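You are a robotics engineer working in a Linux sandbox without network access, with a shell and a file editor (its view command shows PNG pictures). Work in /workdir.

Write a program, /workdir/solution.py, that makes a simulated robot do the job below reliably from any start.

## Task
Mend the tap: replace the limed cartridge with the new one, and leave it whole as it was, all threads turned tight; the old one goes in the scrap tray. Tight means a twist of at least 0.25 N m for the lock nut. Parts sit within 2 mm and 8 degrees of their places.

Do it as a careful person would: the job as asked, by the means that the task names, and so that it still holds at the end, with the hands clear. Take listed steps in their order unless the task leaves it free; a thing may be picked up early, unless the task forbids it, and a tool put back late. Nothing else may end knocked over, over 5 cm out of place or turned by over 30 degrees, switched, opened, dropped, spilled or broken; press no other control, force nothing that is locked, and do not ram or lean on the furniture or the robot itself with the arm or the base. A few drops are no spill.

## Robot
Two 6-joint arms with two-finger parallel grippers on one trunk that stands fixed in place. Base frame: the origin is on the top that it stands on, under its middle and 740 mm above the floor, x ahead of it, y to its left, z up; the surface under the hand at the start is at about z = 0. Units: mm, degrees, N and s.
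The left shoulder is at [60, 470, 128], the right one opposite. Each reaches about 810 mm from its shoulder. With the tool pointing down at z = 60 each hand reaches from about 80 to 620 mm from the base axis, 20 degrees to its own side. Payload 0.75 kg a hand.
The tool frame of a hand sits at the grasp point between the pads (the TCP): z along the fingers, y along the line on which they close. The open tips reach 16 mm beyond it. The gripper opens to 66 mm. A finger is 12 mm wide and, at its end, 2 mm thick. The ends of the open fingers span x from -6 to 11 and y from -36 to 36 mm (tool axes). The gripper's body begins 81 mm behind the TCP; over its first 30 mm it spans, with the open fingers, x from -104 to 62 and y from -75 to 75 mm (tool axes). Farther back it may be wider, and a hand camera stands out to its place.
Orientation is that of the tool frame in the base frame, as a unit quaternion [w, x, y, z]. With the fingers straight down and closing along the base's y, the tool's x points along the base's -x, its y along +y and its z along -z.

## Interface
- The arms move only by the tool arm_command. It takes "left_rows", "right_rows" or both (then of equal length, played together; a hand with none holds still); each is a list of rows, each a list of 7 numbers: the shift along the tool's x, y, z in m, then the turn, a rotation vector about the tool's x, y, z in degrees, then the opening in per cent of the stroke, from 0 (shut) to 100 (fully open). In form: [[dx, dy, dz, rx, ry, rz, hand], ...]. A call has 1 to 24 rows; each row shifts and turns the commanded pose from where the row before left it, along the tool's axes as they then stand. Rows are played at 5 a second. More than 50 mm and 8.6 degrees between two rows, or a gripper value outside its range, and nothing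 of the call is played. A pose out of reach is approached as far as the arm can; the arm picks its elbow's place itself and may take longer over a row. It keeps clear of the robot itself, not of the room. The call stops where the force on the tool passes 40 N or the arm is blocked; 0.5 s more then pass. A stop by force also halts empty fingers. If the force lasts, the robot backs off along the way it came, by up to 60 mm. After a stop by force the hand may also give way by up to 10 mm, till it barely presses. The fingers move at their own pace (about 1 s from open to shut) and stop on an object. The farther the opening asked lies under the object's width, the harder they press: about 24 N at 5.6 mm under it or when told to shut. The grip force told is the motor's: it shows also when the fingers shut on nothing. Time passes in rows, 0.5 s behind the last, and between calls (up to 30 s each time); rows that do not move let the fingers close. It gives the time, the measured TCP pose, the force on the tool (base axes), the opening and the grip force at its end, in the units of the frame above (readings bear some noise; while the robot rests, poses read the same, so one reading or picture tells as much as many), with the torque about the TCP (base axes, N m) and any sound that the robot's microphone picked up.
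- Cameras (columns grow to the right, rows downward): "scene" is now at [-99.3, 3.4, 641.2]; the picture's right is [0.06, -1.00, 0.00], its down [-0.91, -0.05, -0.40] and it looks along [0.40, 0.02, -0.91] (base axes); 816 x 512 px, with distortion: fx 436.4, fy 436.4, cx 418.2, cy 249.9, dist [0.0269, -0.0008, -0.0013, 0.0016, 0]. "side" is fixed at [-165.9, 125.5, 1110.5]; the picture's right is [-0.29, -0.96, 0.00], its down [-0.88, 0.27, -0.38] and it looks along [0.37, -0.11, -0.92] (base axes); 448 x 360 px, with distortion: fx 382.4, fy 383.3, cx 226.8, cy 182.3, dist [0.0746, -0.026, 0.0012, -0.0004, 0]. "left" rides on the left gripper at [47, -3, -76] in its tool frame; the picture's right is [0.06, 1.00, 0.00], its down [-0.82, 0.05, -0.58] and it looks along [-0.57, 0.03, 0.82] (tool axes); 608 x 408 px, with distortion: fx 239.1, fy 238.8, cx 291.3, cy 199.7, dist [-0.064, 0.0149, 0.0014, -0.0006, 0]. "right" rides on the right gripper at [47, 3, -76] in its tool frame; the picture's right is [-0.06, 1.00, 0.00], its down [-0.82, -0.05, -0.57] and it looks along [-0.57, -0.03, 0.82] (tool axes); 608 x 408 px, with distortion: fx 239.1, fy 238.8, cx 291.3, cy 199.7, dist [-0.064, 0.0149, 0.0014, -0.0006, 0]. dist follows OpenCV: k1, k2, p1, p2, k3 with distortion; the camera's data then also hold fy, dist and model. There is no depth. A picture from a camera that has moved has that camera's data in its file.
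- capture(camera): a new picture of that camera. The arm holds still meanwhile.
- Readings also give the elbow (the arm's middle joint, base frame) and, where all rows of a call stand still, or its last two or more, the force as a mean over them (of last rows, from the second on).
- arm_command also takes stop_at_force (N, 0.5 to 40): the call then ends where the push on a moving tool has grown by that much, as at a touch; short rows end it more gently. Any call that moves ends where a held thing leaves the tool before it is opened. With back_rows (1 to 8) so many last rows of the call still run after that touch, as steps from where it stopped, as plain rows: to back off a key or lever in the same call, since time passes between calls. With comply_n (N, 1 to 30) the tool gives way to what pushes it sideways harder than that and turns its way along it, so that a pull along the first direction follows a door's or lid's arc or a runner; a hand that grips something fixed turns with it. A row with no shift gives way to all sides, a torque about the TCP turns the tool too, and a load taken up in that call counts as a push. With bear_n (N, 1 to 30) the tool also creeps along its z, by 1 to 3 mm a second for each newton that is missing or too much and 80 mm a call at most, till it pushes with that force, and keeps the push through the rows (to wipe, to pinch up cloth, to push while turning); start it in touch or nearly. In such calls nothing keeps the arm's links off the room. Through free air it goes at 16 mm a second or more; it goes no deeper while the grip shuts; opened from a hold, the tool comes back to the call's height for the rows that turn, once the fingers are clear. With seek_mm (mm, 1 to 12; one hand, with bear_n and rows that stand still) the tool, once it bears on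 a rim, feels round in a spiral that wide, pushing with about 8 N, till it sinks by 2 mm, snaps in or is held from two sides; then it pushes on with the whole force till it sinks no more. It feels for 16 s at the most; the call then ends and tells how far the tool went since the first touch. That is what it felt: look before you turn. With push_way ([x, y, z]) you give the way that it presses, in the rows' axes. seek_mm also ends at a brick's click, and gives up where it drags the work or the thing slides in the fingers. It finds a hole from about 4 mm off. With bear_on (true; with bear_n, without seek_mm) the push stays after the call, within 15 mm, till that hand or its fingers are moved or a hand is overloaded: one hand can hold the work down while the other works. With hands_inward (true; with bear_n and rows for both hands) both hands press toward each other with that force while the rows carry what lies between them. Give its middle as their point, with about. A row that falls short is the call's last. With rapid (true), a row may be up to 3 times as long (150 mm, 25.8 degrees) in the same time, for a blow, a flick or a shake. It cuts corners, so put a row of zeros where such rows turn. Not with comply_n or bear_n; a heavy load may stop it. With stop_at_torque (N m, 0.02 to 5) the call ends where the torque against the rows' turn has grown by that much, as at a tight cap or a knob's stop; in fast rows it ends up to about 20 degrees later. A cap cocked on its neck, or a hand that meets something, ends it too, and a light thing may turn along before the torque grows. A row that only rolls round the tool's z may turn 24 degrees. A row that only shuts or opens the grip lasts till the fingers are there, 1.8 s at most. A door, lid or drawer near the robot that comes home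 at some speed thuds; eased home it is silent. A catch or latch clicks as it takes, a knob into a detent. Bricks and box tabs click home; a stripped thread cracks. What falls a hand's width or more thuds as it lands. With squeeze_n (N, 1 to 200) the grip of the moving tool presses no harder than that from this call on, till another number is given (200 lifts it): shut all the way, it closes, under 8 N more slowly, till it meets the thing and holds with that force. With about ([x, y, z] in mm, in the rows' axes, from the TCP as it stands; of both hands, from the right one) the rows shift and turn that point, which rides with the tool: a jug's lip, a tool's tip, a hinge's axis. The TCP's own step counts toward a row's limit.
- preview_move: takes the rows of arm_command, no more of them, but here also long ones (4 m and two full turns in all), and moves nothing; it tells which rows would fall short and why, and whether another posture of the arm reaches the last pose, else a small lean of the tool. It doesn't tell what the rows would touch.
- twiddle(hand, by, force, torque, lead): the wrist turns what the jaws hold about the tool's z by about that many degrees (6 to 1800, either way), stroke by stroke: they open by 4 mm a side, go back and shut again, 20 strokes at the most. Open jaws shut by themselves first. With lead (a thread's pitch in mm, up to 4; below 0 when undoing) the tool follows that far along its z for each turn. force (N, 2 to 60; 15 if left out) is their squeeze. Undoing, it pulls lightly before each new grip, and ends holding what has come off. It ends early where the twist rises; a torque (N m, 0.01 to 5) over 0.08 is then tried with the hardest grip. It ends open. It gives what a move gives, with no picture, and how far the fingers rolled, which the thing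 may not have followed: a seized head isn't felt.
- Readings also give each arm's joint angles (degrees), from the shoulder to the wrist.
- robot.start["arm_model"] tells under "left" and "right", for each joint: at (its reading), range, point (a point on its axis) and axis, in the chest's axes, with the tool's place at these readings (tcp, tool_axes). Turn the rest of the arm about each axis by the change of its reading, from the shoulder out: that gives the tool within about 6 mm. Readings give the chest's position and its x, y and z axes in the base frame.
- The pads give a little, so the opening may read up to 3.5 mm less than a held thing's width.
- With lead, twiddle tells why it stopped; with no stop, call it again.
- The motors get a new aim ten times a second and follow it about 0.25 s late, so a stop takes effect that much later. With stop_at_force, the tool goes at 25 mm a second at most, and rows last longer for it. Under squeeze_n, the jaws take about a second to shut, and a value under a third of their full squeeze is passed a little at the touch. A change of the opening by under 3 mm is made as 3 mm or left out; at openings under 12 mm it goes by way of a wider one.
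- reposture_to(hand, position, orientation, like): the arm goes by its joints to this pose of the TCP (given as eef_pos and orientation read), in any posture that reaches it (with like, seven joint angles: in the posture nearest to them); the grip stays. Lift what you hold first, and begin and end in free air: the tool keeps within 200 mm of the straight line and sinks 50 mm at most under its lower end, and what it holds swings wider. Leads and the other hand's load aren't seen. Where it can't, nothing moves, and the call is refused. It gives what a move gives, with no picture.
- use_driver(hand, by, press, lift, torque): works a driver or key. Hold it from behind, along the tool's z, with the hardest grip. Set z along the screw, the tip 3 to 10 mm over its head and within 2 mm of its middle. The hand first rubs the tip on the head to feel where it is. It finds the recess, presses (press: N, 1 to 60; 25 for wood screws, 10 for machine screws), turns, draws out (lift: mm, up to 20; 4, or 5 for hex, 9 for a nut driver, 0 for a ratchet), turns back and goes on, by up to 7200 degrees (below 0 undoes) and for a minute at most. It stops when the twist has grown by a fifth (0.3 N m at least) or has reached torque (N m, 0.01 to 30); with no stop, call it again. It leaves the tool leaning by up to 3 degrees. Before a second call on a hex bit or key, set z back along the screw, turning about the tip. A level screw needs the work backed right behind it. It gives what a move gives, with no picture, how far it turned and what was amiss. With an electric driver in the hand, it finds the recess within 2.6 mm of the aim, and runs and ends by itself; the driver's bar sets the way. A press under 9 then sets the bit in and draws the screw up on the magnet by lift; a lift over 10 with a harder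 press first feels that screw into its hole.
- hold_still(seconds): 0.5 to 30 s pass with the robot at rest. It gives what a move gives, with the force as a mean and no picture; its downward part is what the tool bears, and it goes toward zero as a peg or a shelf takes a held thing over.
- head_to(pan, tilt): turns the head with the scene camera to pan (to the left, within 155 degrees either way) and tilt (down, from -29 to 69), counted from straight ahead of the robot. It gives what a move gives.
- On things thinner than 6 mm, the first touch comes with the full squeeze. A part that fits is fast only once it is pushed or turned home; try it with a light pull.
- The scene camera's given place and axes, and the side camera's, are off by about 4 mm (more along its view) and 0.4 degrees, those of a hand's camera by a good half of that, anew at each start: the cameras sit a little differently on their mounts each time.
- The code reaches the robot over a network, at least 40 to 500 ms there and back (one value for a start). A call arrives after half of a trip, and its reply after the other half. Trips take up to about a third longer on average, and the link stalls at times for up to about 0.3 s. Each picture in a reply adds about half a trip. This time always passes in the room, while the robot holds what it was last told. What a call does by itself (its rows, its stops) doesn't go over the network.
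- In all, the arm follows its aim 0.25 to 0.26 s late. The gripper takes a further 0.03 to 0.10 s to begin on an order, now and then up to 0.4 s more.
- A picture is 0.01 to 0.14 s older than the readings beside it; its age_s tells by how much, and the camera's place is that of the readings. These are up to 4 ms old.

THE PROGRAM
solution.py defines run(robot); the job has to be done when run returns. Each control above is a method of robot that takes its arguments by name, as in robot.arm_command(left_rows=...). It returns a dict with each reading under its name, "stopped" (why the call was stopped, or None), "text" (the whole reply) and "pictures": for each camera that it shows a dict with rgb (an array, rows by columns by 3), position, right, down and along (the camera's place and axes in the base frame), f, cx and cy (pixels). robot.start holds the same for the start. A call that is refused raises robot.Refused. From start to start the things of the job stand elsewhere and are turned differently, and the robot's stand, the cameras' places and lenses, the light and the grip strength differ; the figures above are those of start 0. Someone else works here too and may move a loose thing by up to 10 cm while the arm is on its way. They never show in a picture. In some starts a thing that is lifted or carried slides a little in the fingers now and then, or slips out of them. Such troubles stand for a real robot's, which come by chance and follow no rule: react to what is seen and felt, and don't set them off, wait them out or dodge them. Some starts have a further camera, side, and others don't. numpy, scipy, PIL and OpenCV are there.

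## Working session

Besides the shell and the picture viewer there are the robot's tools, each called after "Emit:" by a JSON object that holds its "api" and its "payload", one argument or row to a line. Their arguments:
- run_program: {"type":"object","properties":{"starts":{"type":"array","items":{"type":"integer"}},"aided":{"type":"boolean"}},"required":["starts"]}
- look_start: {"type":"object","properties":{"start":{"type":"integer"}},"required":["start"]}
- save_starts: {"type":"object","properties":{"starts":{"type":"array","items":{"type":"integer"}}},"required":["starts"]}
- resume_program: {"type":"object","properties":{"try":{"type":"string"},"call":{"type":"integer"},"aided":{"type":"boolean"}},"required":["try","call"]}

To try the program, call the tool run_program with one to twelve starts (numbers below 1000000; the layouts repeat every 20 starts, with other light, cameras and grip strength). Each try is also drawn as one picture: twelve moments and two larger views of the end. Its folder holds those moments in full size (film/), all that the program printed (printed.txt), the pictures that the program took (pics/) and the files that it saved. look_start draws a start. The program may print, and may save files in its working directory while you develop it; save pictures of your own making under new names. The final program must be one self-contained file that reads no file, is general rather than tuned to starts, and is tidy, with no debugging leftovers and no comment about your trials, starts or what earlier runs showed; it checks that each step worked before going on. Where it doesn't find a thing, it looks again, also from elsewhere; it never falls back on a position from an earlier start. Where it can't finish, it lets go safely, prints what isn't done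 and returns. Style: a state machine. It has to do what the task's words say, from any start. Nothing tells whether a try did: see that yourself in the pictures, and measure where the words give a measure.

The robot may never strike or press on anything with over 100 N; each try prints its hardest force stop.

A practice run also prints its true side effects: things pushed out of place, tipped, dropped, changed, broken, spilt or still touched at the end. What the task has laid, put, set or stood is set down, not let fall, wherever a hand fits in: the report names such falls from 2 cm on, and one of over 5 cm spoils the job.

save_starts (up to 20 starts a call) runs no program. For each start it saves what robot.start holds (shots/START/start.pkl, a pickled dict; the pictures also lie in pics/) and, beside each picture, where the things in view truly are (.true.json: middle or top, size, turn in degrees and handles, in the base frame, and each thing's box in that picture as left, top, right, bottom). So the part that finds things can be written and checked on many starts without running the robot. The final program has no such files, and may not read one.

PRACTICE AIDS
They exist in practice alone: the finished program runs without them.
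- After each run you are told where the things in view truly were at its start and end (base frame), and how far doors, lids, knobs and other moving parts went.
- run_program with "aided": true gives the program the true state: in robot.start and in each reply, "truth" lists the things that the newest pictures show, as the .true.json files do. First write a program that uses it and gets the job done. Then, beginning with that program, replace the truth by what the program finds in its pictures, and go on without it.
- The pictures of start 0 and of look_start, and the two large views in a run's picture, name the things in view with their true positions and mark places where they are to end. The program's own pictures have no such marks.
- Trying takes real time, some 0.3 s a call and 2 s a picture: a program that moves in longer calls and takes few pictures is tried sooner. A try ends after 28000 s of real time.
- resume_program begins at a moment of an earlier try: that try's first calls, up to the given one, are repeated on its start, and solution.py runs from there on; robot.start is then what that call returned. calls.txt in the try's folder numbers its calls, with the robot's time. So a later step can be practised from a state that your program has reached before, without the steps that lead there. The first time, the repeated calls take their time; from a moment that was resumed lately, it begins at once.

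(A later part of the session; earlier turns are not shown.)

```bash
cd /workdir && ls && wc -l src/*.py && cat src/a_geom.py
```

```text
__pycache__
build.py
cams.pkl
dev.py
dev_old.py
dots.pkl
e2.py
e3.py
e4.py
e5.py
e6.py
e7.py
e8.py
ed1.py
fingers.pkl
forms.pkl
header.txt
lg.sh
lib0.py
meas.pkl
meas2.pkl
mkplan.py
mont.py
pics
plan.txt
plot.py
runs
shots
solution.py
src
src_old
src_v2
src_v3
src_v4
src_v5
src_v6
start0
sv.py
t1.py
t10.py
t11.py
t12.py
t13.py
t14.py
t15.py
t16.py
t17.py
t18.py
t19.py
t2.py
t20.py
t21.py
t22.py
t23.py
t24.py
t25.py
t26.py
t27.py
t28.py
t29.py
t3.py
t30.py
t31.py
t32.py
t33.py
t34.py
t35.py
t36.py
t37.py
t38.py
t39.py
t4.py
t40.py
t41.py
t42.py
t43.py
t5.py
t6.py
t7.py
t8.py
t9.py
tail_dev.py
v
vis.py
x1.py
x2.py
x3.py
x4.py
x_drop.py
x_high.py
x_hyst.py
x_press.py
x_sab.py
x_tmp.py
  141 src/a_geom.py
  196 src/b_view.py
  282 src/c_hand.py
  383 src/d_parts.py
  150 src/e_table.py
  640 src/f_job.py
 1792 total
import itertools
import math
from dataclasses import dataclass

import cv2
import numpy as np
from scipy.ndimage import gaussian_filter1d, map_coordinates
from scipy.optimize import least_squares
from scipy.signal import fftconvolve
from scipy.spatial.transform import Rotation

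# ---------------------------------------------------------------- geometry (mm, degrees)

UP = np.array([0.0, 0.0, 1.0])
inv = np.linalg.inv
norm = np.linalg.norm


def rot(vector):
    """Rotation matrix of a rotation vector."""
    return cv2.Rodrigues(np.radians(np.asarray(vector, float)))[0]


def rotvec(matrix):
    return Rotation.from_matrix(matrix).as_rotvec(degrees=True)


def frame(position=(0, 0, 0), axes=None):
    pose = np.eye(4)
    pose[:3, 3] = position
    if axes is not None:
        pose[:3, :3] = axes
    return pose


def nudge(six):
    """The pose of a shift and a rotation vector."""
    return frame(six[:3], rot(six[3:6]))


def apply(pose, points):
    return np.asarray(points, float) @ pose[:3, :3].T + pose[:3, 3]


def squared_up(matrix):
    u, _, v = np.linalg.svd(matrix)
    return u @ v


def wrap(angle):
    return (angle + 180.0) % 360.0 - 180.0


def heading(vector):
    return math.degrees(math.atan2(vector[1], vector[0]))


def unit(angle):
    return np.array([math.cos(math.radians(angle)), math.sin(math.radians(angle)), 0.0])


def pointing_down(position, yaw, lean=0.0):
    """Tool pose with the fingers down; at yaw 0 the hand camera is on the robot's side."""
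    return frame(position, rot([0, 0, yaw]) @ np.diag([-1.0, 1.0, -1.0]) @ rot([0, lean, 0]))


def yaw_of(pose):
    return wrap(heading(pose[:3, 1]) - 90.0)


def shifted(pose, by):
    return frame(by) @ pose


def at_height(pose, z):
    return shifted(pose, [0, 0, z - pose[2, 3]])


def turned(position, yaw):
    return frame(position, rot([0, 0, yaw]))


def levelled(pose):
    return turned(pose[:3, 3], yaw_of(pose))


def tilt_of(pose):
    return math.degrees(math.acos(min(1.0, abs(pose[2, 2]))))


def turn_between(pose, other):
    return norm(rotvec(pose[:3, :3].T @ other[:3, :3]))


def circle(radius, z, count=48):
    angle = np.linspace(0, 2 * np.pi, count, endpoint=False)
    return np.c_[radius * np.cos(angle), radius * np.sin(angle), np.full(count, float(z))]


class Kinematics:
    """The six joints of one arm, from the robot's arm model."""

    def __init__(self, model, chest):
        self.used = [i for i, axis in enumerate(model["axis"]) if any(axis)]
        self.at = np.array(model["at"])[self.used]
        self.limits = np.array(model["range"])[self.used]
        self.points = np.array(model["point"])[self.used] + chest
        axes = np.array(model["axis"])[self.used]
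        self.axes = axes / norm(axes, axis=1)[:, None]
        self.tool = frame(np.array(model["tcp"]) + chest, squared_up(np.array(model["tool_axes"]).T))
        self.shoulder = self.points[1]

    def chain(self, q):
        """The tool's pose, and each joint's place and axis."""
        pose, points, axes = np.eye(4), [], []
        for point, axis, angle in zip(self.points, self.axes, q - self.at):
            points.append(apply(pose, point))
            axes.append(pose[:3, :3] @ axis)
            turn = rot(axis * angle)
            pose = pose @ frame(point - turn @ point, turn)
        return pose @ self.tool, np.array(points), np.array(axes)

    def pose(self, q):
        return self.chain(q)[0]

    def linear(self, q, goal):
        """The Jacobian at q and what is left to the goal."""
        pose, points, axes = self.chain(q)
        jacobian = np.vstack([np.radians(np.cross(axes, pose[:3, 3] - points)).T, axes.T])
        return jacobian, np.r_[goal[:3, 3] - pose[:3, 3], rotvec(goal[:3, :3] @ pose[:3, :3].T)]

    def solve(self, goal, q):
        """Joint angles near q that reach the goal, or None."""
        for _ in range(40):
            jacobian, left = self.linear(q, goal)
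            if norm(left) < 0.005:
                inside = np.all(q > self.limits[:, 0] + 1) and np.all(q < self.limits[:, 1] - 1)
                return q if inside else None
            step = np.linalg.solve(jacobian.T @ jacobian + 1e-4 * np.eye(6), jacobian.T @ left)
            q = q + step * min(1.0, 20.0 / np.abs(step).max())
        return None
```

```bash
cd /workdir && cat src/d_parts.py
```

```text
# ---------------------------------------------------------------- the parts and how they look


@dataclass(eq=False)
class Form:
    """A part as it rests one way up. Its frame is under its middle; upright and in place, it lies as the tap's does."""

    name: str
    radius: float
    height: float
    grip: float              # height of the TCP over its foot when it is held
    width: float             # what the gripper reads then
    shape: tuple = None      # its outer wall, and the circles of its bore from the top down, as (radius, height)
    cap: tuple = None        # the wall of a narrower cap on top, which has a square stem between the dots
    dots: tuple = None       # distance and height of its red and blue dot; the red one is towards y
    pieces: list = None      # if it has neither shape nor dots: the corners of its convex pieces
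    handle: float = 0.0      # how far along x a handle or stem stands out
    tipped: int = 0          # how far its top has tipped over against x

    def grasp(self, turn=0.0, lean=0.0):
        """The tool's pose in the part's frame, with the part in the middle of the pads."""
        return pointing_down([0, 0, self.grip - PADS[2]], 180 + turn, lean) @ frame(-PADS)

    def footprint(self):
        handle = [[x, y, 15.0] for x in np.linspace(0, self.handle, 7) for y in (-9, 9)]
        return np.vstack([circle(self.radius, 0.0, 12), handle])


class Part:
    """A part of the tap: where it is, and in which of its forms. The first of them is the upright one."""

    def __init__(self, seat, catch, *forms, place="tap"):
        self.forms, self.form = forms, forms[0]
        self.seat = seat      # height of its foot when it is in place
        self.catch = catch    # height of its foot where it may catch on the way there
        self.place = place    # tap, loose on the tap, hand, table or tray
        self.pose = None      # in the base frame, when it is not in a hand
        self.held = None      # in the tool frame, when it is

    def __getattr__(self, name):
        return getattr(self.form, name)


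def lathed(wall):
    return np.vstack([circle(radius, height, 32) for radius, height in wall])


def on_its_side(name, width, middle, *walls):
    """The form of a turned part that lies on its first wall, with that height of it over the frame's origin."""
    radius = max(walls[0])[0]
    pose = frame(radius * UP, rot([0, -90, 0])) @ frame(-middle * UP)
    return Form(name, radius, 2 * radius, radius + 11, width, pieces=[apply(pose, lathed(wall)) for wall in walls],
                handle=middle - walls[-1][-1][1], tipped=90)


def cup_forms(name, radius, height, grip, width, wall, bore, hollow):
    """The forms of a part that is open below; hollow is its bore as seen from there."""
    overturned = [(r, height - z) for r, z in wall], hollow
    return (Form(name, radius, height, grip, width, (wall, bore)), on_its_side(name, width, height / 2, wall),
            Form(name, radius, height, height / 2 + 11, width, overturned, tipped=180))


def cartridge_forms(name, grip):
    body, cap, stem = [(17.5, 4.5), (17.5, 40.5), (16.5, 41.5)], [(12.05, 41.5), (12.05, 61.55)], [(5, 61.55), (5, 80)]
    return (Form(name, 17.5, 80, grip, 22.6, (body, []), cap, dots=(16, 61.55)),
            on_its_side(name, 34, 23, body, cap, stem))


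def lever_forms(name):
    hub = lathed([(22, 0), (22, 20), (19, 23), (10, 26)])
    handle = [[x, y, z + up] for x, half, z in ((-20, 8.5, 17), (-89, 9.5, 28)) for y in (-half, half) for up in (0, 5)]
    overturned = frame(26 * UP, rot([0, -184, 0]))
    return (Form(name, 22, 33, 20.5, 43, dots=(9.88, 26.5), handle=-90),
            Form(name, 22, 28, 25, 43, pieces=[apply(overturned, hub), apply(overturned, handle)], handle=90, tipped=180))


def tap_parts():
    """Lever, dome cover, lock nut, pressure ring, limed cartridge and new cartridge."""
    dome = ([(26.85, 0), (26.5, 28.4), (25.6, 31.3), (24.8, 33.8), (23.3, 35.7)],
            [(12.9, 39.2), (12.9, 32.3), (24.75, 0)], [(24.75, 39), (12.9, 6.7)])
    nut = [(23.7, 0), (23.7, 29), (22.7, 30)], [(12.66, 30), (20.85, 0)], [(20.85, 30), (12.66, 4)]
    ring = [(17.25, 0), (17.25, 8.7)], [(12.6, 8.7), (12.6, 0)]
    return [Part(115.7, 133, *lever_forms("lever")),
            Part(76.4, 108, *cup_forms("dome cover", 27, 39, 31, 53, *dome)),
            Part(78, 90, *cup_forms("lock nut", 24, 30, 24, 47, *nut)),
            Part(95, 114.6, Form("pressure ring", 17.5, 9, 19.5, 34, ring)),
            Part(54, 87, *cartridge_forms("limed cartridge", 65)),
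            Part(54, 87, *cartridge_forms("new cartridge", 64), place="table")]


def flat_grid(centre, half, pitch):
    """Points of a level square round the centre; x goes with the columns and y with the rows."""
    span = np.arange(-half, half + pitch / 2, pitch)
    x, y = np.meshgrid(span, span)
    return np.stack([x, y, 0 * x], -1) + centre


DOT_RADIUS = 2.15
STEM_HALF = 4.2


def tinted_spots(view, camera, grid, shiny=False):
    """For red and for blue: that tint on a level grid, and its dot-sized blobs as (strength, row, column).

    On a matt face the tint is weighed against the light there; on a shiny one, dark and bright are only reflections.
    """
    pixels = view.project(grid, camera)
    red, green, blue = (sample(part, pixels) + 4 for part in (view.red, view.green, view.blue))
    tints = np.array([red - np.maximum(green, blue), blue - np.maximum(red, green)])
    tints /= 3 * np.median(view.grey) if shiny else red + green + blue
    size, spots = DOT_RADIUS / norm(grid[0, 1] - grid[0, 0]), []
    for tint in np.maximum(tints, 0) * view.inside(pixels, 1):
        blob = blurred(tint, 0.5 * size) - blurred(tint, 1.3 * size)
        peaks = np.argwhere((blob == cv2.dilate(blob, np.ones((9, 9)))) & (blob > 0.025))
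        spots.append([(blob[r, c], r, c) for r, c in peaks])
    return tints, spots


def find_dots(view, camera, part, reach):
    """The pixels of a part's red and blue dot, near the frame's origin; None if they are not there."""
    def paired(red, blue):
        if abs(norm(red - blue) / apart - 1) > 0.2:
            return False
        from_blue = norm(grid - blue, axis=2) / DOT_RADIUS
        face = (norm(grid - (red + blue) / 2, axis=2) < 0.65 * apart) & (from_blue > 1.5)
        plain, bluest = np.percentile(tints[1][face], [40, 96])
        return bluest - plain < 0.5 * (tints[1][from_blue < 0.6].mean() - plain)

    apart, level = part.dots
    grid = flat_grid(level * UP, reach + apart / 2 + 2 * DOT_RADIUS, max(0.25, reach / 200))
    tints, (reds, blues) = tinted_spots(view, camera, grid, shiny=part.cap is None)
    pairs = [(min(a[0], b[0]) + 0.2 * (a[0] + b[0]), a, b) for a in reds for b in blues
             if paired(grid[a[1:]], grid[b[1:]])]
    if not pairs:
        return None
    found = []
    for tint, (_, r, c) in zip(tints, max(pairs)[1:]):
        middle = grid[r, c]
        for _ in range(3):
            near = norm(grid - middle, axis=2) < 1.35 * DOT_RADIUS
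            top = np.percentile(tint[near], 85)
            weight = np.clip(tint - 0.35 * top, 0, 0.3 * top) * near
            middle = (grid * weight[..., None]).sum((0, 1)) / (weight.sum() + 1e-9)
        found.append(view.project(middle, camera))
    return np.array(found)


def turned_outline(wall, bore, eye, count):
    """Points on the outline of a turned shape, their tangents, and which of them the eye sees."""
    radial = circle(1.0, 0.0, count)
    r, z = np.array(wall, float).T
    k = ((r - (radial @ eye)[:, None]) / (eye[2] - z)).argmax(1)
    points, seen = [radial * r[k, None] + UP * z[k, None]], [np.ones(count, bool)]
    for i, (radius, height) in enumerate(bore):
        points.append(circle(radius, height, count))
        seen.append(np.ones(count, bool))
        for opening, level in bore[:i]:
            passing = points[-1] + (eye - points[-1]) * (level - height) / (eye[2] - height)
            seen[-1] &= norm(passing[:, :2], axis=1) < opening - 0.5
    return np.vstack(points), np.tile(np.cross(radial, UP), (len(points), 1)), np.concatenate(seen)


def behind(points, eye, half, low, high, order=2):
    """Which points a post on the axis hides from the eye; it is round, or square with an infinite order."""
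    share = np.maximum(np.linspace(low, high, 6)[:, None] - points[:, 2], 0) / (eye[2] - points[:, 2])
    return (norm((points + (eye - points) * share[..., None])[..., :2], order, axis=-1) < half).any(0)


def silhouette(pieces, eye):
    """Points round each of some convex pieces, their tangents, and which of them lie on the outline of the whole."""
    def flat(points):
        return (points[:, :2] + (points - eye)[:, :2] * points[:, 2:] / (eye[2] - points[:, 2:])).astype(np.float32)

    hulls = [piece[cv2.convexHull(flat(piece), returnPoints=False)[:, 0]] for piece in pieces]
    outlines = []
    for hull in hulls:
        ring = np.vstack([hull, hull[:1]])
        way = np.r_[0, np.cumsum(norm(np.diff(flat(ring), axis=0), axis=1))]
        before, after = (np.transpose([np.interp(np.arange(1, way[-1] - 1, 3) + by, way, values) for values in ring.T])
                         for by in (-0.5, 0.5))
        points, others = (before + after) / 2, [flat(other) for other in hulls if other is not hull]
        seen = [all(cv2.pointPolygonTest(other, point.tolist(), True) < -0.5 for other in others) for point in flat(points)]
        outlines.append((points, after - before, seen))
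    return map(np.concatenate, zip(*outlines))


def outline(part, eye, count=60, with_dots=True):
    """Points on a part's outline (its frame), their tangents, and which of them the eye sees."""
    if part.pieces:
        return silhouette(part.pieces, eye)
    points, tangents, seen = turned_outline(*part.shape, eye, count)
    if part.cap is None:
        return points, tangents, seen
    (radius, low), (_, high) = part.cap
    pieces = [(points, tangents, ~behind(points, eye, radius + 0.7, low, high)),
              turned_outline(part.cap, [], eye, count)]
    for side in (1, -1) if with_dots else ():
        dot, along, whole = turned_outline([(DOT_RADIUS, high)], [], eye, 12)
        pieces.append((dot + [0, side * part.dots[0] / 2, 0], along, whole))
    points, tangents, seen = map(np.concatenate, zip(*pieces))
    return points, tangents, seen & ~behind(points, eye, STEM_HALF + 0.7, high, part.height, np.inf)


def contrast(view, pixels, across, sigma):
    """How sharply the colour changes across the outline at these pixels."""
    du, dv = view.slopes(sigma)
    flat = pixels.reshape(-1, pixels.shape[-2], 2).astype(np.float32)
    du, dv = (cv2.remap(part, flat, None, cv2.INTER_LINEAR).reshape(*pixels.shape[:-1], 3) for part in (du, dv))
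    return norm(du * across[..., :1] + dv * across[..., 1:], axis=-1)


def box_of_shifts(reach, pitch):
    """All shifts within reach along the three axes."""
    spans = [pitch * np.arange(-(far // pitch), far // pitch + 1) for far in reach]
    return np.stack(np.meshgrid(*spans), -1).reshape(-1, 3)


def outline_scores(view, camera, part, pose, shifts):
    """How well a part's outline lies on edges, for each shift from that pose."""
    local = inv(pose) @ camera
    points, tangents, seen = outline(part, local[:3, 3], 40, with_dots=False)
    pixels, across = across_outline(view, local, points[seen] + shifts[:, None], tangents[seen])
    before, sharp, after = (contrast(view, pixels + by * across, across, 1.0) for by in (-2.5, 0.0, 2.5))
    shown = view.shows(pixels)
    ridges = shown * np.maximum(0, sharp - 0.4 * (before + after)) / (sharp + 0.25)
    return ridges.sum(1) / np.maximum(shown.sum(1), 0.75 * seen.sum())


def fit_outline(view, camera, part, pose, leeway):
    """Draw a part's pose to its edges in the picture; leeway is how far each of its six values may be off.

    Returns the pose and the share of the outline that lies on edges.
    """
    change = np.zeros(6)
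    for reach in (4.0, 2.5, 1.5):
        local = inv(pose @ nudge(change)) @ camera
        points, tangents, seen = outline(part, local[:3, 3])
        start, across = across_outline(view, local, points, tangents)
        seen &= view.shows(start)
        steps = np.arange(-reach - 0.25, reach + 0.3, 0.25)
        sharp = contrast(view, start[:, None] + steps[None, :, None] * across[:, None], across[:, None], 0.8)
        sharp = gaussian_filter1d(sharp, 1.5, axis=1)
        peaks = (sharp[:, 1:-1] > sharp[:, :-2]) & (sharp[:, 1:-1] >= sharp[:, 2:]) & (sharp[:, 1:-1] > 0.12)
        k = (peaks * np.sqrt(sharp[:, 1:-1]) * (1.5 - (steps[1:-1] / reach) ** 2)).argmax(1) + 1
        good = peaks.any(1) & seen
        weight = np.minimum(1.0, sharp[np.arange(len(k)), k] / 0.8)[:, None]
        edges = points[good], (start + steps[k, None] * across)[good], (across * weight)[good]
        change = least_squares(
            lambda x: np.r_[tempered(edge_errors(view, inv(pose @ nudge(x)) @ camera, edges), 0.5), x / leeway], change).x
    pose = pose @ nudge(change)
    return pose, np.sum(np.abs(edge_errors(view, inv(pose) @ camera, edges)) < 0.7) / max(1, seen.sum())


def looks_like(view, camera, part, pose):
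    """Whether the top of a thing at that pose has the part's colour."""
    if part.pieces:
        face = circle(8, part.height - 4)
    else:
        radius, height = part.cap[0] if part.cap else part.shape[1][0]
        face = circle(radius + (3 if part.cap else 2.3 - 0.8 * bool(part.tipped)), height)
    top, around = (view.project(points, inv(pose) @ camera) for points in (face, circle(part.radius + 12, 0)))
    vivid = np.percentile(sample(view.vividness, top), 65) > 0.1
    if part.cap:
        return vivid == (part.name == "new cartridge")
    brass = np.median(sample(view.blueness, top)) < -0.22
    light = np.percentile(sample(view.grey, top), 70) / np.percentile(sample(view.grey, around), 70)
    return {"lock nut": brass, "pressure ring": light < 0.6 and not brass, "new cartridge": vivid,
            "limed cartridge": light > 1.1 and not (brass or vivid)}.get(part.name, not brass)


def sight_dots(view, camera, part, guess, reach, doubt):
    """A part's pose from its dots; their distance tells its height, where the guess may be off by doubt."""
    apart, level = part.dots
    local = inv(guess) @ camera
    pixels = find_dots(view, local, part, reach)
    if pixels is None:
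        return None
    red, blue = view.on_level(pixels, level, local)
    depth = local[2, 3] - level
    blur = 0.3 * depth / norm(pixels[0] - pixels[1])
    higher = depth * (1 - apart / norm(red - blue))
    if abs(higher) > 3.5 * math.hypot(doubt, blur):
        return None
    red, blue = view.on_level(pixels, level + higher * doubt ** 2 / (doubt ** 2 + blur ** 2), local)
    return guess @ turned((red + blue) / 2 - level * UP, heading(red - blue) - 90)


def sight_round(view, camera, part, guess, reach, doubt, tilts=(0,)):
    """A round part's pose from its outline; tilts about its y are tried, and refined if there are several."""
    shifts = box_of_shifts((reach, reach, min(4, 1.5 * doubt)), max(0.7, min(1.6, reach / 7)))
    best = 0.0, guess
    for tilt in tilts:
        pose = guess @ frame(part.grip * UP, rot([0, tilt, 0])) @ frame(-part.grip * UP)
        scores = outline_scores(view, camera, part, pose, shifts)
        if scores.max() > best[0]:
            best = scores.max(), pose @ frame(shifts[scores.argmax()])
    leeway = np.array([3, 3, doubt, 0.5, 2.0 if len(tilts) > 1 else 0.3, 0.1])
    pose, share = fit_outline(view, camera, part, best[1], leeway)
    sight_round.info = round(float(best[0]), 2), round(float(share), 2), bool(looks_like(view, camera, part, pose))
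    return pose if best[0] > 0.24 and share > 0.45 else None


def cartridge_guesses(view, camera, part, reach, doubt):
    """Scored poses of a cartridge near the frame's origin, each from one dot and the outline round it."""
    apart, level = part.dots
    grid = flat_grid(level * UP, reach + apart, max(0.25, reach / 200))
    dots = {side: [(spot[0], grid[spot[1:]]) for spot in sorted(same)[-3:]]
            for side, same in zip((1, -1), tinted_spots(view, camera, grid)[1])}
    leans = [lean for lean in box_of_shifts((19, 19, 0), 6.2) if norm(lean) < 21]
    for side, lean in itertools.product(dots, leans):
        for strength, dot in dots[side]:
            pose = frame(dot, rot(lean)) @ frame(-level * UP)
            ray = (camera[:3, 3] - dot) @ rot(lean)
            nearer = box_of_shifts((0, 0, 1.3 * doubt), 0.035 * ray[2])[:, 2:] * ray / ray[2]
            inwards = np.tile(circle(apart / 2, 0.0, 48), (len(nearer), 1))
            shifts = inwards + np.repeat(nearer, 48, 0)
            opposite = view.on_level(view.project(apply(pose, shifts + inwards + level * UP), camera), level, camera)
            paired = np.any([norm(opposite - other, axis=1) < 2 for _, other in dots[-side]], axis=0)
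            scores = outline_scores(view, camera, part, pose, shifts) + 0.12 * paired
            k = scores.argmax()
            score = scores[k] + min(0.2, strength) - 0.002 * norm(lean)
            yield score, pose @ turned(shifts[k], heading(side * inwards[k]) + 90)


def sight_cartridge(view, camera, part, guess, reach, doubt):
    """A cartridge's pose. Its foot is narrow, so it may lean, and its stem may hide one of the dots."""
    local, best = inv(guess) @ camera, (0.0, None)
    guesses = sorted(cartridge_guesses(view, local, part, reach, doubt), key=lambda entry: -entry[0])
    for _, pose in guesses[:8]:
        pose, share = fit_outline(view, local, part, pose, np.array([4, 4, doubt, 3, 3, 8]))
        score = outline_scores(view, local, part, pose, np.zeros((1, 3)))[0] + share - 0.004 * tilt_of(pose)
        near = norm(apply(pose, part.grip * UP)[:2]) < 1.4 * reach
        if score > best[0] and near and looks_like(view, local, part, pose):
            best = score, guess @ pose
    sight_cartridge.info = round(float(best[0]), 2),
    return best[1] if best[0] > 0.9 else None


def fallen_guesses(view, camera, part, reach):
    """Scored poses of a fallen part near the frame's origin, one for each way that it may be turned."""
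    level, half = part.radius, 2 * math.ceil(max(abs(part.handle), part.radius) / 2 + 8)
    grid = flat_grid(level * UP, 2 * math.ceil(reach / 2) + half, 2)
    pixels = view.project(grid, camera)
    colours = np.sqrt(cv2.remap(view.rgb, pixels.astype(np.float32), None, cv2.INTER_LINEAR) + 4)
    along_y, along_x = np.gradient(blurred(colours, 0.6), axis=(0, 1))
    edges = ((along_x + 1j * along_y) ** 2).sum(2)
    edges *= view.shows(pixels) / (np.abs(edges) + 0.15)
    for yaw in range(0, 360, 8):
        pose = turned((0, 0, 0), yaw)
        points, tangents, seen = silhouette(part.pieces, apply(inv(pose), camera[:3, 3]))
        start, end = (view.on_level(view.project(apply(pose, ends[seen]), camera), level, camera)
                      for ends in (points, points + tangents))
        template = np.zeros((half + 1, half + 1), complex)
        columns, rows = np.clip(np.round((start[:, :2] + half) / 2).astype(int), 0, half).T
        np.add.at(template, (rows, columns), -np.exp(-2j * np.arctan2(*(end - start).T[1::-1])) / seen.sum())
        scores = fftconvolve(edges, template[::-1, ::-1], "valid").real
        row, column = np.unravel_index(scores.argmax(), scores.shape)
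        yield scores.max(), shifted(pose, grid[row + half // 2, column + half // 2] - level * UP)


def sight_fallen(view, camera, part, guess, reach, doubt):
    """The pose of a part that lies on its side or on its back, turned any way."""
    local, best = inv(guess) @ camera, (0.0, None)
    for _, pose in sorted(fallen_guesses(view, local, part, reach), key=lambda entry: -entry[0])[:4]:
        if looks_like(view, local, part, pose):
            pose, share = fit_outline(view, local, part, pose, np.array([4, 4, doubt + 1, 0.3, 2, 8]))
            best = max(best, (share, guess @ pose), key=lambda entry: entry[0])
    sight_fallen.info = round(float(best[0]), 2),
    return best[1] if best[0] > 0.55 else None


def stood_up(part, pose):
    """The pose of a part that is turned upright about its grip."""
    return turned(apply(pose, part.grip * UP) - part.grip * UP, yaw_of(pose))


def sight(view, camera, part, guess, reach, doubt):
    """The pose of a resting part near the guess, in the frame that the camera's pose is given in; or None."""
    method = sight_fallen if part.pieces else sight_cartridge if part.cap else sight_dots if part.dots else sight_round
    pose = method(view, camera, part, stood_up(part, guess), reach, doubt)
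    return pose if pose is None or tilt_of(pose) > 6 else stood_up(part, pose)
```

```bash
cd /workdir && cat src/f_job.py | sed -n 1,330p
```

```text
# ---------------------------------------------------------------- the job

SURVEY_VIEWS = ((0, 200, 0, 0), (-45, 188, 50, -15), (-90, 188, 0, 0), (-135, 188, 50, -15),
                (-180, 212, -20, 5), (-180, 185, 0, 0))     # yaw, height, step back and lean of the hand
SEARCH_ROUND = ((0, 0), (85, 0), (-85, 0), (0, 120), (0, -120), (110, 110), (-110, 110), (-110, -110), (110, -110))
TURNS = (0, 30, -30, 60, -60, 90, -90, 135, -135, 180)
WRIST_SWING = 150.0     # the wrist rolls from this far on one side to as far on the other
THREAD_START = 82.0     # height of the nut's foot where its thread begins to take
THREAD_LENGTH = 700.0   # the nut turns by more than this before it is tight
TIGHT = 0.42            # N m beyond the wrist's friction
TIGHT_AT_LEAST = 0.32   # accepted where the fingers slip on the nut before that
SLIDE = 22.0            # how far a part can slide down in the fingers and still be held
RETRIES = 6


def calibrate(hand, sightings, tap):
    """Fit the hand's joint offsets and camera mount to (view, plate's edges, lever's dots).

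    Returns the worst view's error in pixels, the offsets, the mount and the tap's pose.
    """
    def softened(pixels):
        return pixels / (1 + np.abs(pixels) / 0.6) ** 0.5

    def fitted(x):
        return x[:6], CAMERA_MOUNT[hand.side] @ nudge(x[6:12]), tap @ turned([*x[12:14], 0], x[14])

    def cameras(x):
        offsets, mount, pose = fitted(x)
        return [inv(pose) @ hand.arm.pose(view.q + offsets) @ mount for view, _, _ in sightings]

    def errors(x):
        dots = x[15:].reshape(2, 3)
        terms = [x[:6] / 2, 2 * hand.mount_errors(x[6:12]), x[12:14] / 6, x[14:15] / 0.7, (dots - usual).ravel() / 4]
        for camera, (view, edges, pixels) in zip(cameras(x), sightings):
            terms.append(softened(edge_errors(view, camera, edges)))
            if pixels is not None:
                terms.append(softened(3 * (view.project(dots, camera) - pixels).ravel()))
        return np.concatenate(terms)

    usual = np.array([[0, 5, 142.2], [0, -5, 142.2]])
    change = inv(CAMERA_MOUNT[hand.side]) @ hand.mount
    x = least_squares(errors, np.r_[np.zeros(6), change[:3, 3], rotvec(change[:3, :3]), np.zeros(3), usual.ravel()]).x
    worst = max(np.abs(edge_errors(view, camera, edges)).mean() for camera, (view, edges, _) in zip(cameras(x), sightings))
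    return worst, *fitted(x)


class Job:
    """The state machine. Each state is a method that does one step, checks it and returns the next state."""

    def __init__(self, robot):
        self.robot = robot
        self.hands = [Hand(robot, "left"), Hand(robot, "right")]
        self.worker, self.helper = self.hands
        self.hand = self.worker
        self.parts = tap_parts()
        self.lever, self.dome, self.nut, self.ring, self.old, self.new = self.parts
        covers = self.parts[:4]
        self.plan = ([(part, "table") for part in covers] + [(self.old, "tray"), (self.new, "tap")]
                     + [(part, "tap") for part in reversed(covers)])
        self.table = self.axis = None
        self.scene = View(robot.start["pictures"]["scene"])
        self.threaded = True
        self.wound = 0.0      # how far the nut has been screwed on
        self.failures = 0

    @property
    def part(self):
        return self.plan[0][0]

    def run(self):
        state = self.look_round
        while state is not None:
            try:
                state = state()
            except (Trouble, self.robot.Refused) as trouble:
                self.failures += 1
                print(f"Setback: {trouble}.")
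                if state == self.give_up:
                    return
                if isinstance(trouble, Slip):
                    state = self.after_slip
                else:
                    state = self.recover if self.failures <= RETRIES else self.give_up

    # ------------------------------------------------------------ finding the bearings

    def look_round(self):
        """Find the tap, the leaflet, the tray and the new cartridge with the head's camera."""
        for pan, tilt in ((0, 60), (25, 55), (-25, 55), (0, 45), (0, 68), (None, None)):
            view = self.scene
            tap = find_tap(view)
            leaflet = None if tap is None else find_leaflet(view, tap)
            tray = find_tray(view, [250, 0], 400)
            if leaflet is not None and tray is not None:
                self.table = Table(tap, leaflet, tray, self.parts[:5], [hand.arm.shoulder for hand in self.hands])
                place = find_blue_cartridge(view, tap[:3, 3], 380, lambda spots: self.table.gap(spots + 8 * UP) > 3)
                if place is not None:
                    self.new.pose, self.table.parts = frame(place), self.parts
                    self.worker, self.helper = sorted(self.hands, key=lambda h: norm(h.arm.shoulder - tap[:3, 3]))
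                    self.hand = self.worker
                    return self.survey
            if pan is not None:
                for hand in self.hands:
                    self.stand_aside(hand)
                self.robot.head_to(pan=pan, tilt=tilt)
                self.scene = View(self.robot.capture(camera="scene")["pictures"]["scene"])
        raise Trouble("the tap, the tray or the new cartridge is not to be seen")

    def stand_aside(self, hand):
        side = np.sign(hand.arm.shoulder[1])
        goal = pointing_down(at_height(frame(hand.arm.shoulder), 290)[:3, 3] + [250, 0, 0], -45 * side)
        if norm(hand.position - goal[:3, 3]) > 80:
            hand.travel(goal)

    def survey(self):
        """Look at the tap from several sides, to learn where the working hand truly is."""
        hand, table = self.worker, self.table
        self.stand_aside(self.helper)
        for each in self.hands:
            each.find_mount()
        tap, sightings, hand.offsets = table.tap, [], np.zeros(6)
        for yaw, z, back, lean in SURVEY_VIEWS:
            goal = tap @ pointing_down(z * UP - back * unit(yaw), yaw, lean)
            if hand.joints_leaning(goal) is None:
                continue
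            hand.travel(goal)
            view = hand.look()
            tracked = track_plate(view, inv(tap) @ view.pose, 24 if len(sightings) > 1 else 44)
            if tracked is not None:
                edges, camera = tracked
                sightings.append((view, edges, find_dots(view, shifted(camera, -self.lever.seat * UP), self.lever, 10)))
                error, hand.offsets, hand.mount, tap = calibrate(hand, sightings, table.tap)
        if len(sightings) < 4:
            raise Trouble("the hand's camera does not find the tap")
        if error > 1.0 and len(sightings) > 4:
            fits = [calibrate(hand, some, table.tap) for some in itertools.combinations(sightings, len(sightings) - 1)]
            error, hand.offsets, hand.mount, tap = min(fits, key=lambda fit: fit[0])
        if error > 1.2 + 0.4 * self.failures:
            raise Trouble("the views of the tap do not agree")
        correction = tap @ inv(table.tap)
        table.tap, table.leaflet, table.tray = tap, correction @ table.leaflet, correction @ table.tray
        self.new.pose = correction @ self.new.pose
        self.axis, hand.doubt = tap, 2.5
        return self.choose

    def seated(self, part):
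        return self.axis @ frame(part.seat * UP)

    def sight_on_tap(self, part, foot):
        """Look from just above at a part whose foot should be at that height on the tap."""
        hand = self.worker
        goal = self.table.tap @ pointing_down(max(foot + part.height + 24, 150) * UP, 180)
        hand.rise(goal[2, 3])
        hand.move(goal, goal, step=15)
        view = hand.look()
        return sight_dots(view, view.pose, part, self.axis @ frame(foot * UP), 4, 2.5)

    def find_axis(self, cartridge):
        """The dots of the cartridge in the tap show the axis, and the hand's true height. Returns whether it is home."""
        pose = self.sight_on_tap(cartridge, cartridge.seat)
        known = cartridge.place == "tap"
        if pose is None or abs(pose[2, 3] - cartridge.seat) > (7 if known else 3):
            return False
        if known:
            self.worker.correct_height(0.8 * (cartridge.seat - pose[2, 3]))
        self.axis = turned(pose[:3, 3] * [1, 1, 0], yaw_of(self.table.tap))
        return abs(wrap(yaw_of(pose) - yaw_of(self.axis))) < 7

    # ------------------------------------------------------------ choosing what comes next

    def choose(self):
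        """The next state follows from where the part in turn is and where it has to go."""
        if not self.plan:
            return self.finish
        part, goal = self.plan[0]
        if part.place == goal:
            print(f"The {part.name} is {'in' if goal == 'tray' else 'on'} the {goal}.")
            self.plan.pop(0)
            self.failures = 0
            return self.choose
        if part.place == "hand":
            return {"table": self.park, "tray": self.scrap, "tap": self.fit}[goal]
        if part.place == "table":
            return self.fetch
        return self.unscrew if part is self.nut and self.threaded else self.pull

    def recover(self):
        """Get the hand into free air."""
        if self.axis is None:
            return self.look_round
        hand = self.hand
        if hand.load is None:
            hand.grip(max(hand.opening, hand.width + 14))
        hand.rise()
        return self.choose

    def after_slip(self):
        """A cartridge may still hang by its stem; else the part has come down below the hand."""
        hand = self.hand
        part, hand.load = hand.load, None
        hand.grip(0)
        if part.cap and abs(hand.width - 2 * STEM_HALF) < 4:
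            part.place, part.held[2, 3] = "hand", part.height + 4
            hand.load, hand.clasp = part, hand.width
            return self.recover
        part.place, part.pose = "table", at_height(levelled(hand.pose @ part.held), 0)
        place = part.pose[:3, 3]
        hand.grip(max(hand.width + 14, part.width + 6))
        hand.rise(max(hand.position[2] + 10, TRAVEL + 15))
        if norm(place - self.axis[:3, 3]) < 25:
            return self.search_tap
        if part is self.old and box_distance(apply(inv(self.table.tray), place), TRAY_HALF) < -30:
            part.place = "tray"
            return self.check_tray
        return self.choose

    def search_tap(self):
        """A round part falls back round the stem. The lever or a cartridge may be down, caught higher up, or off."""
        hand, part = self.hand, self.part
        poses = [self.axis @ frame((THREAD_START + 4 if part is self.nut else part.seat) * UP)]
        if part.dots:
            hand.grip(STROKE)
            hand.travel(self.table.tap @ pointing_down((TRAVEL + 15) * UP, 180))
            view = hand.look()
            poses = [sight_dots(view, view.pose, part, poses[0], 4, 3),
                     sight(view, view.pose, part, self.axis @ frame((part.catch - 4) * UP), 25 if part.cap else 5, 4)]
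        for pose in poses:
            if pose is not None and norm((pose - self.axis)[:2, 3]) < 7 and turn_between(pose, self.axis) < 35:
                part.place, part.pose = "loose on the tap", pose
                break
        return self.choose

    def finish(self):
        for hand in self.hands:
            self.stand_aside(hand)
        print("The tap is mended.")

    def give_up(self):
        """Stand what is held on the table, clear the hands away and tell what is left."""
        left = ", ".join(f"{part.name} to the {goal}" for part, goal in self.plan)
        print(f"Not done: {left}.")
        hand = self.hand
        try:
            if hand.load is not None and hand.width >= 3:
                self.set_down(self.table.free_spot(hand.load, [(hand, inv(hand.load.held))]))
        finally:
            hand.load = None
            hand.grip(STROKE)
        for hand in self.hands:
            self.stand_aside(hand)

    # ------------------------------------------------------------ taking parts

    def close_on(self, part, pose):
        """Shut the fingers on the part at that pose, and check that they have it."""
        hand = self.hand
        hand.grip(0)
        if abs(hand.width - part.width) > 3:
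            raise Trouble(f"the fingers missed the {part.name}")
        part.held = inv(hand.pose) @ pose
        part.held[1, 3], hand.clasp = 0.0, hand.width

    def reach_round(self, part, goal):
        """Bring the open fingers round a part on the tap."""
        hand = self.hand
        hand.grip(part.width + 18)
        if norm((hand.position - goal[:3, 3])[:2]) > 30:
            hand.travel(goal)
        if hand.position[2] > goal[2, 3] + 20:
            hand.move(at_height(goal, max(goal[2, 3] + 35, 150)), step=15)
            clear = hand.feel(shifted(goal, 6 * UP))
        else:
            clear = not hand.move(goal)
        if not (clear and hand.lower(goal[:3, 3])):
            raise Trouble(f"the fingers ran into the {part.name}")

    def pull(self):
        """Lift a loose part off the tap."""
        hand, part = self.hand, self.part
        if part is self.ring and self.old.place == "tap":
            self.find_axis(self.old)
        pose = self.seated(part) if part.pose is None else part.pose
        self.reach_round(part, pose @ part.grasp())
        self.close_on(part, pose)
        hand.load = part
        clear = shifted(hand.pose, (part.catch - pose[2, 3] + 8) * UP)
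        if not hand.feel(clear, force=16, step=5):
            hand.load = None
            self.threaded |= part is self.nut
            raise Trouble(f"the {part.name} does not come off")
        if part is self.ring and self.came_along(self.old, hand.pose @ part.held @ inv(pose)):
            hand.bear(3, 36)
            hand.load, part.grip = None, part.grip + 1.5
            raise Trouble("the cartridge came up with the ring")
        part.place, part.pose = "hand", None
        hand.rise()
        return self.choose

    def came_along(self, cartridge, lift):
        """Whether the cartridge's dots are seen where they would be if it had been lifted too."""
        view = self.hand.look()
        guess = lift @ self.seated(cartridge)
        pose = sight_dots(view, view.pose, cartridge, guess, 4, 4)
        return pose is not None and norm((pose - guess)[:3, 3]) < 6 and turn_between(pose, guess) < 20

    def wrist_at(self, angle, z):
        """The pose on the tap's axis at that height, with the wrist's roll at that angle."""
        hand = self.hand
        goal = self.axis @ pointing_down(z * UP, -90)
        sense = np.sign(hand.arm.axes[5, 2])
        return goal @ frame(axes=rot([0, 0, -sense * (angle - hand.joints_for(goal)[5])]))

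    def regrip_nut(self, angle, foot):
        """Open, roll the wrist to that angle and take the nut again."""
        hand, nut = self.hand, self.nut
        goal = self.wrist_at(angle, foot + nut.grip)
        if hand.position[2] < goal[2, 3] + 20:
            hand.grip(nut.width + 18)
            hand.roll(-np.sign(hand.arm.axes[5, 2]) * (angle - hand.q[5]), 23)
        self.reach_round(nut, goal)
        self.close_on(nut, self.axis @ frame(foot * UP))

    def unscrew(self):
        """Turn the lock nut off its thread in strokes of the wrist."""
        hand, nut = self.hand, self.nut
        self.find_axis(self.new if self.new.place == "tap" else self.old)
        for stroke in range(5):
            self.regrip_nut(WRIST_SWING * -np.sign(hand.arm.axes[5, 2]), min(nut.seat + stroke, THREAD_START))
```

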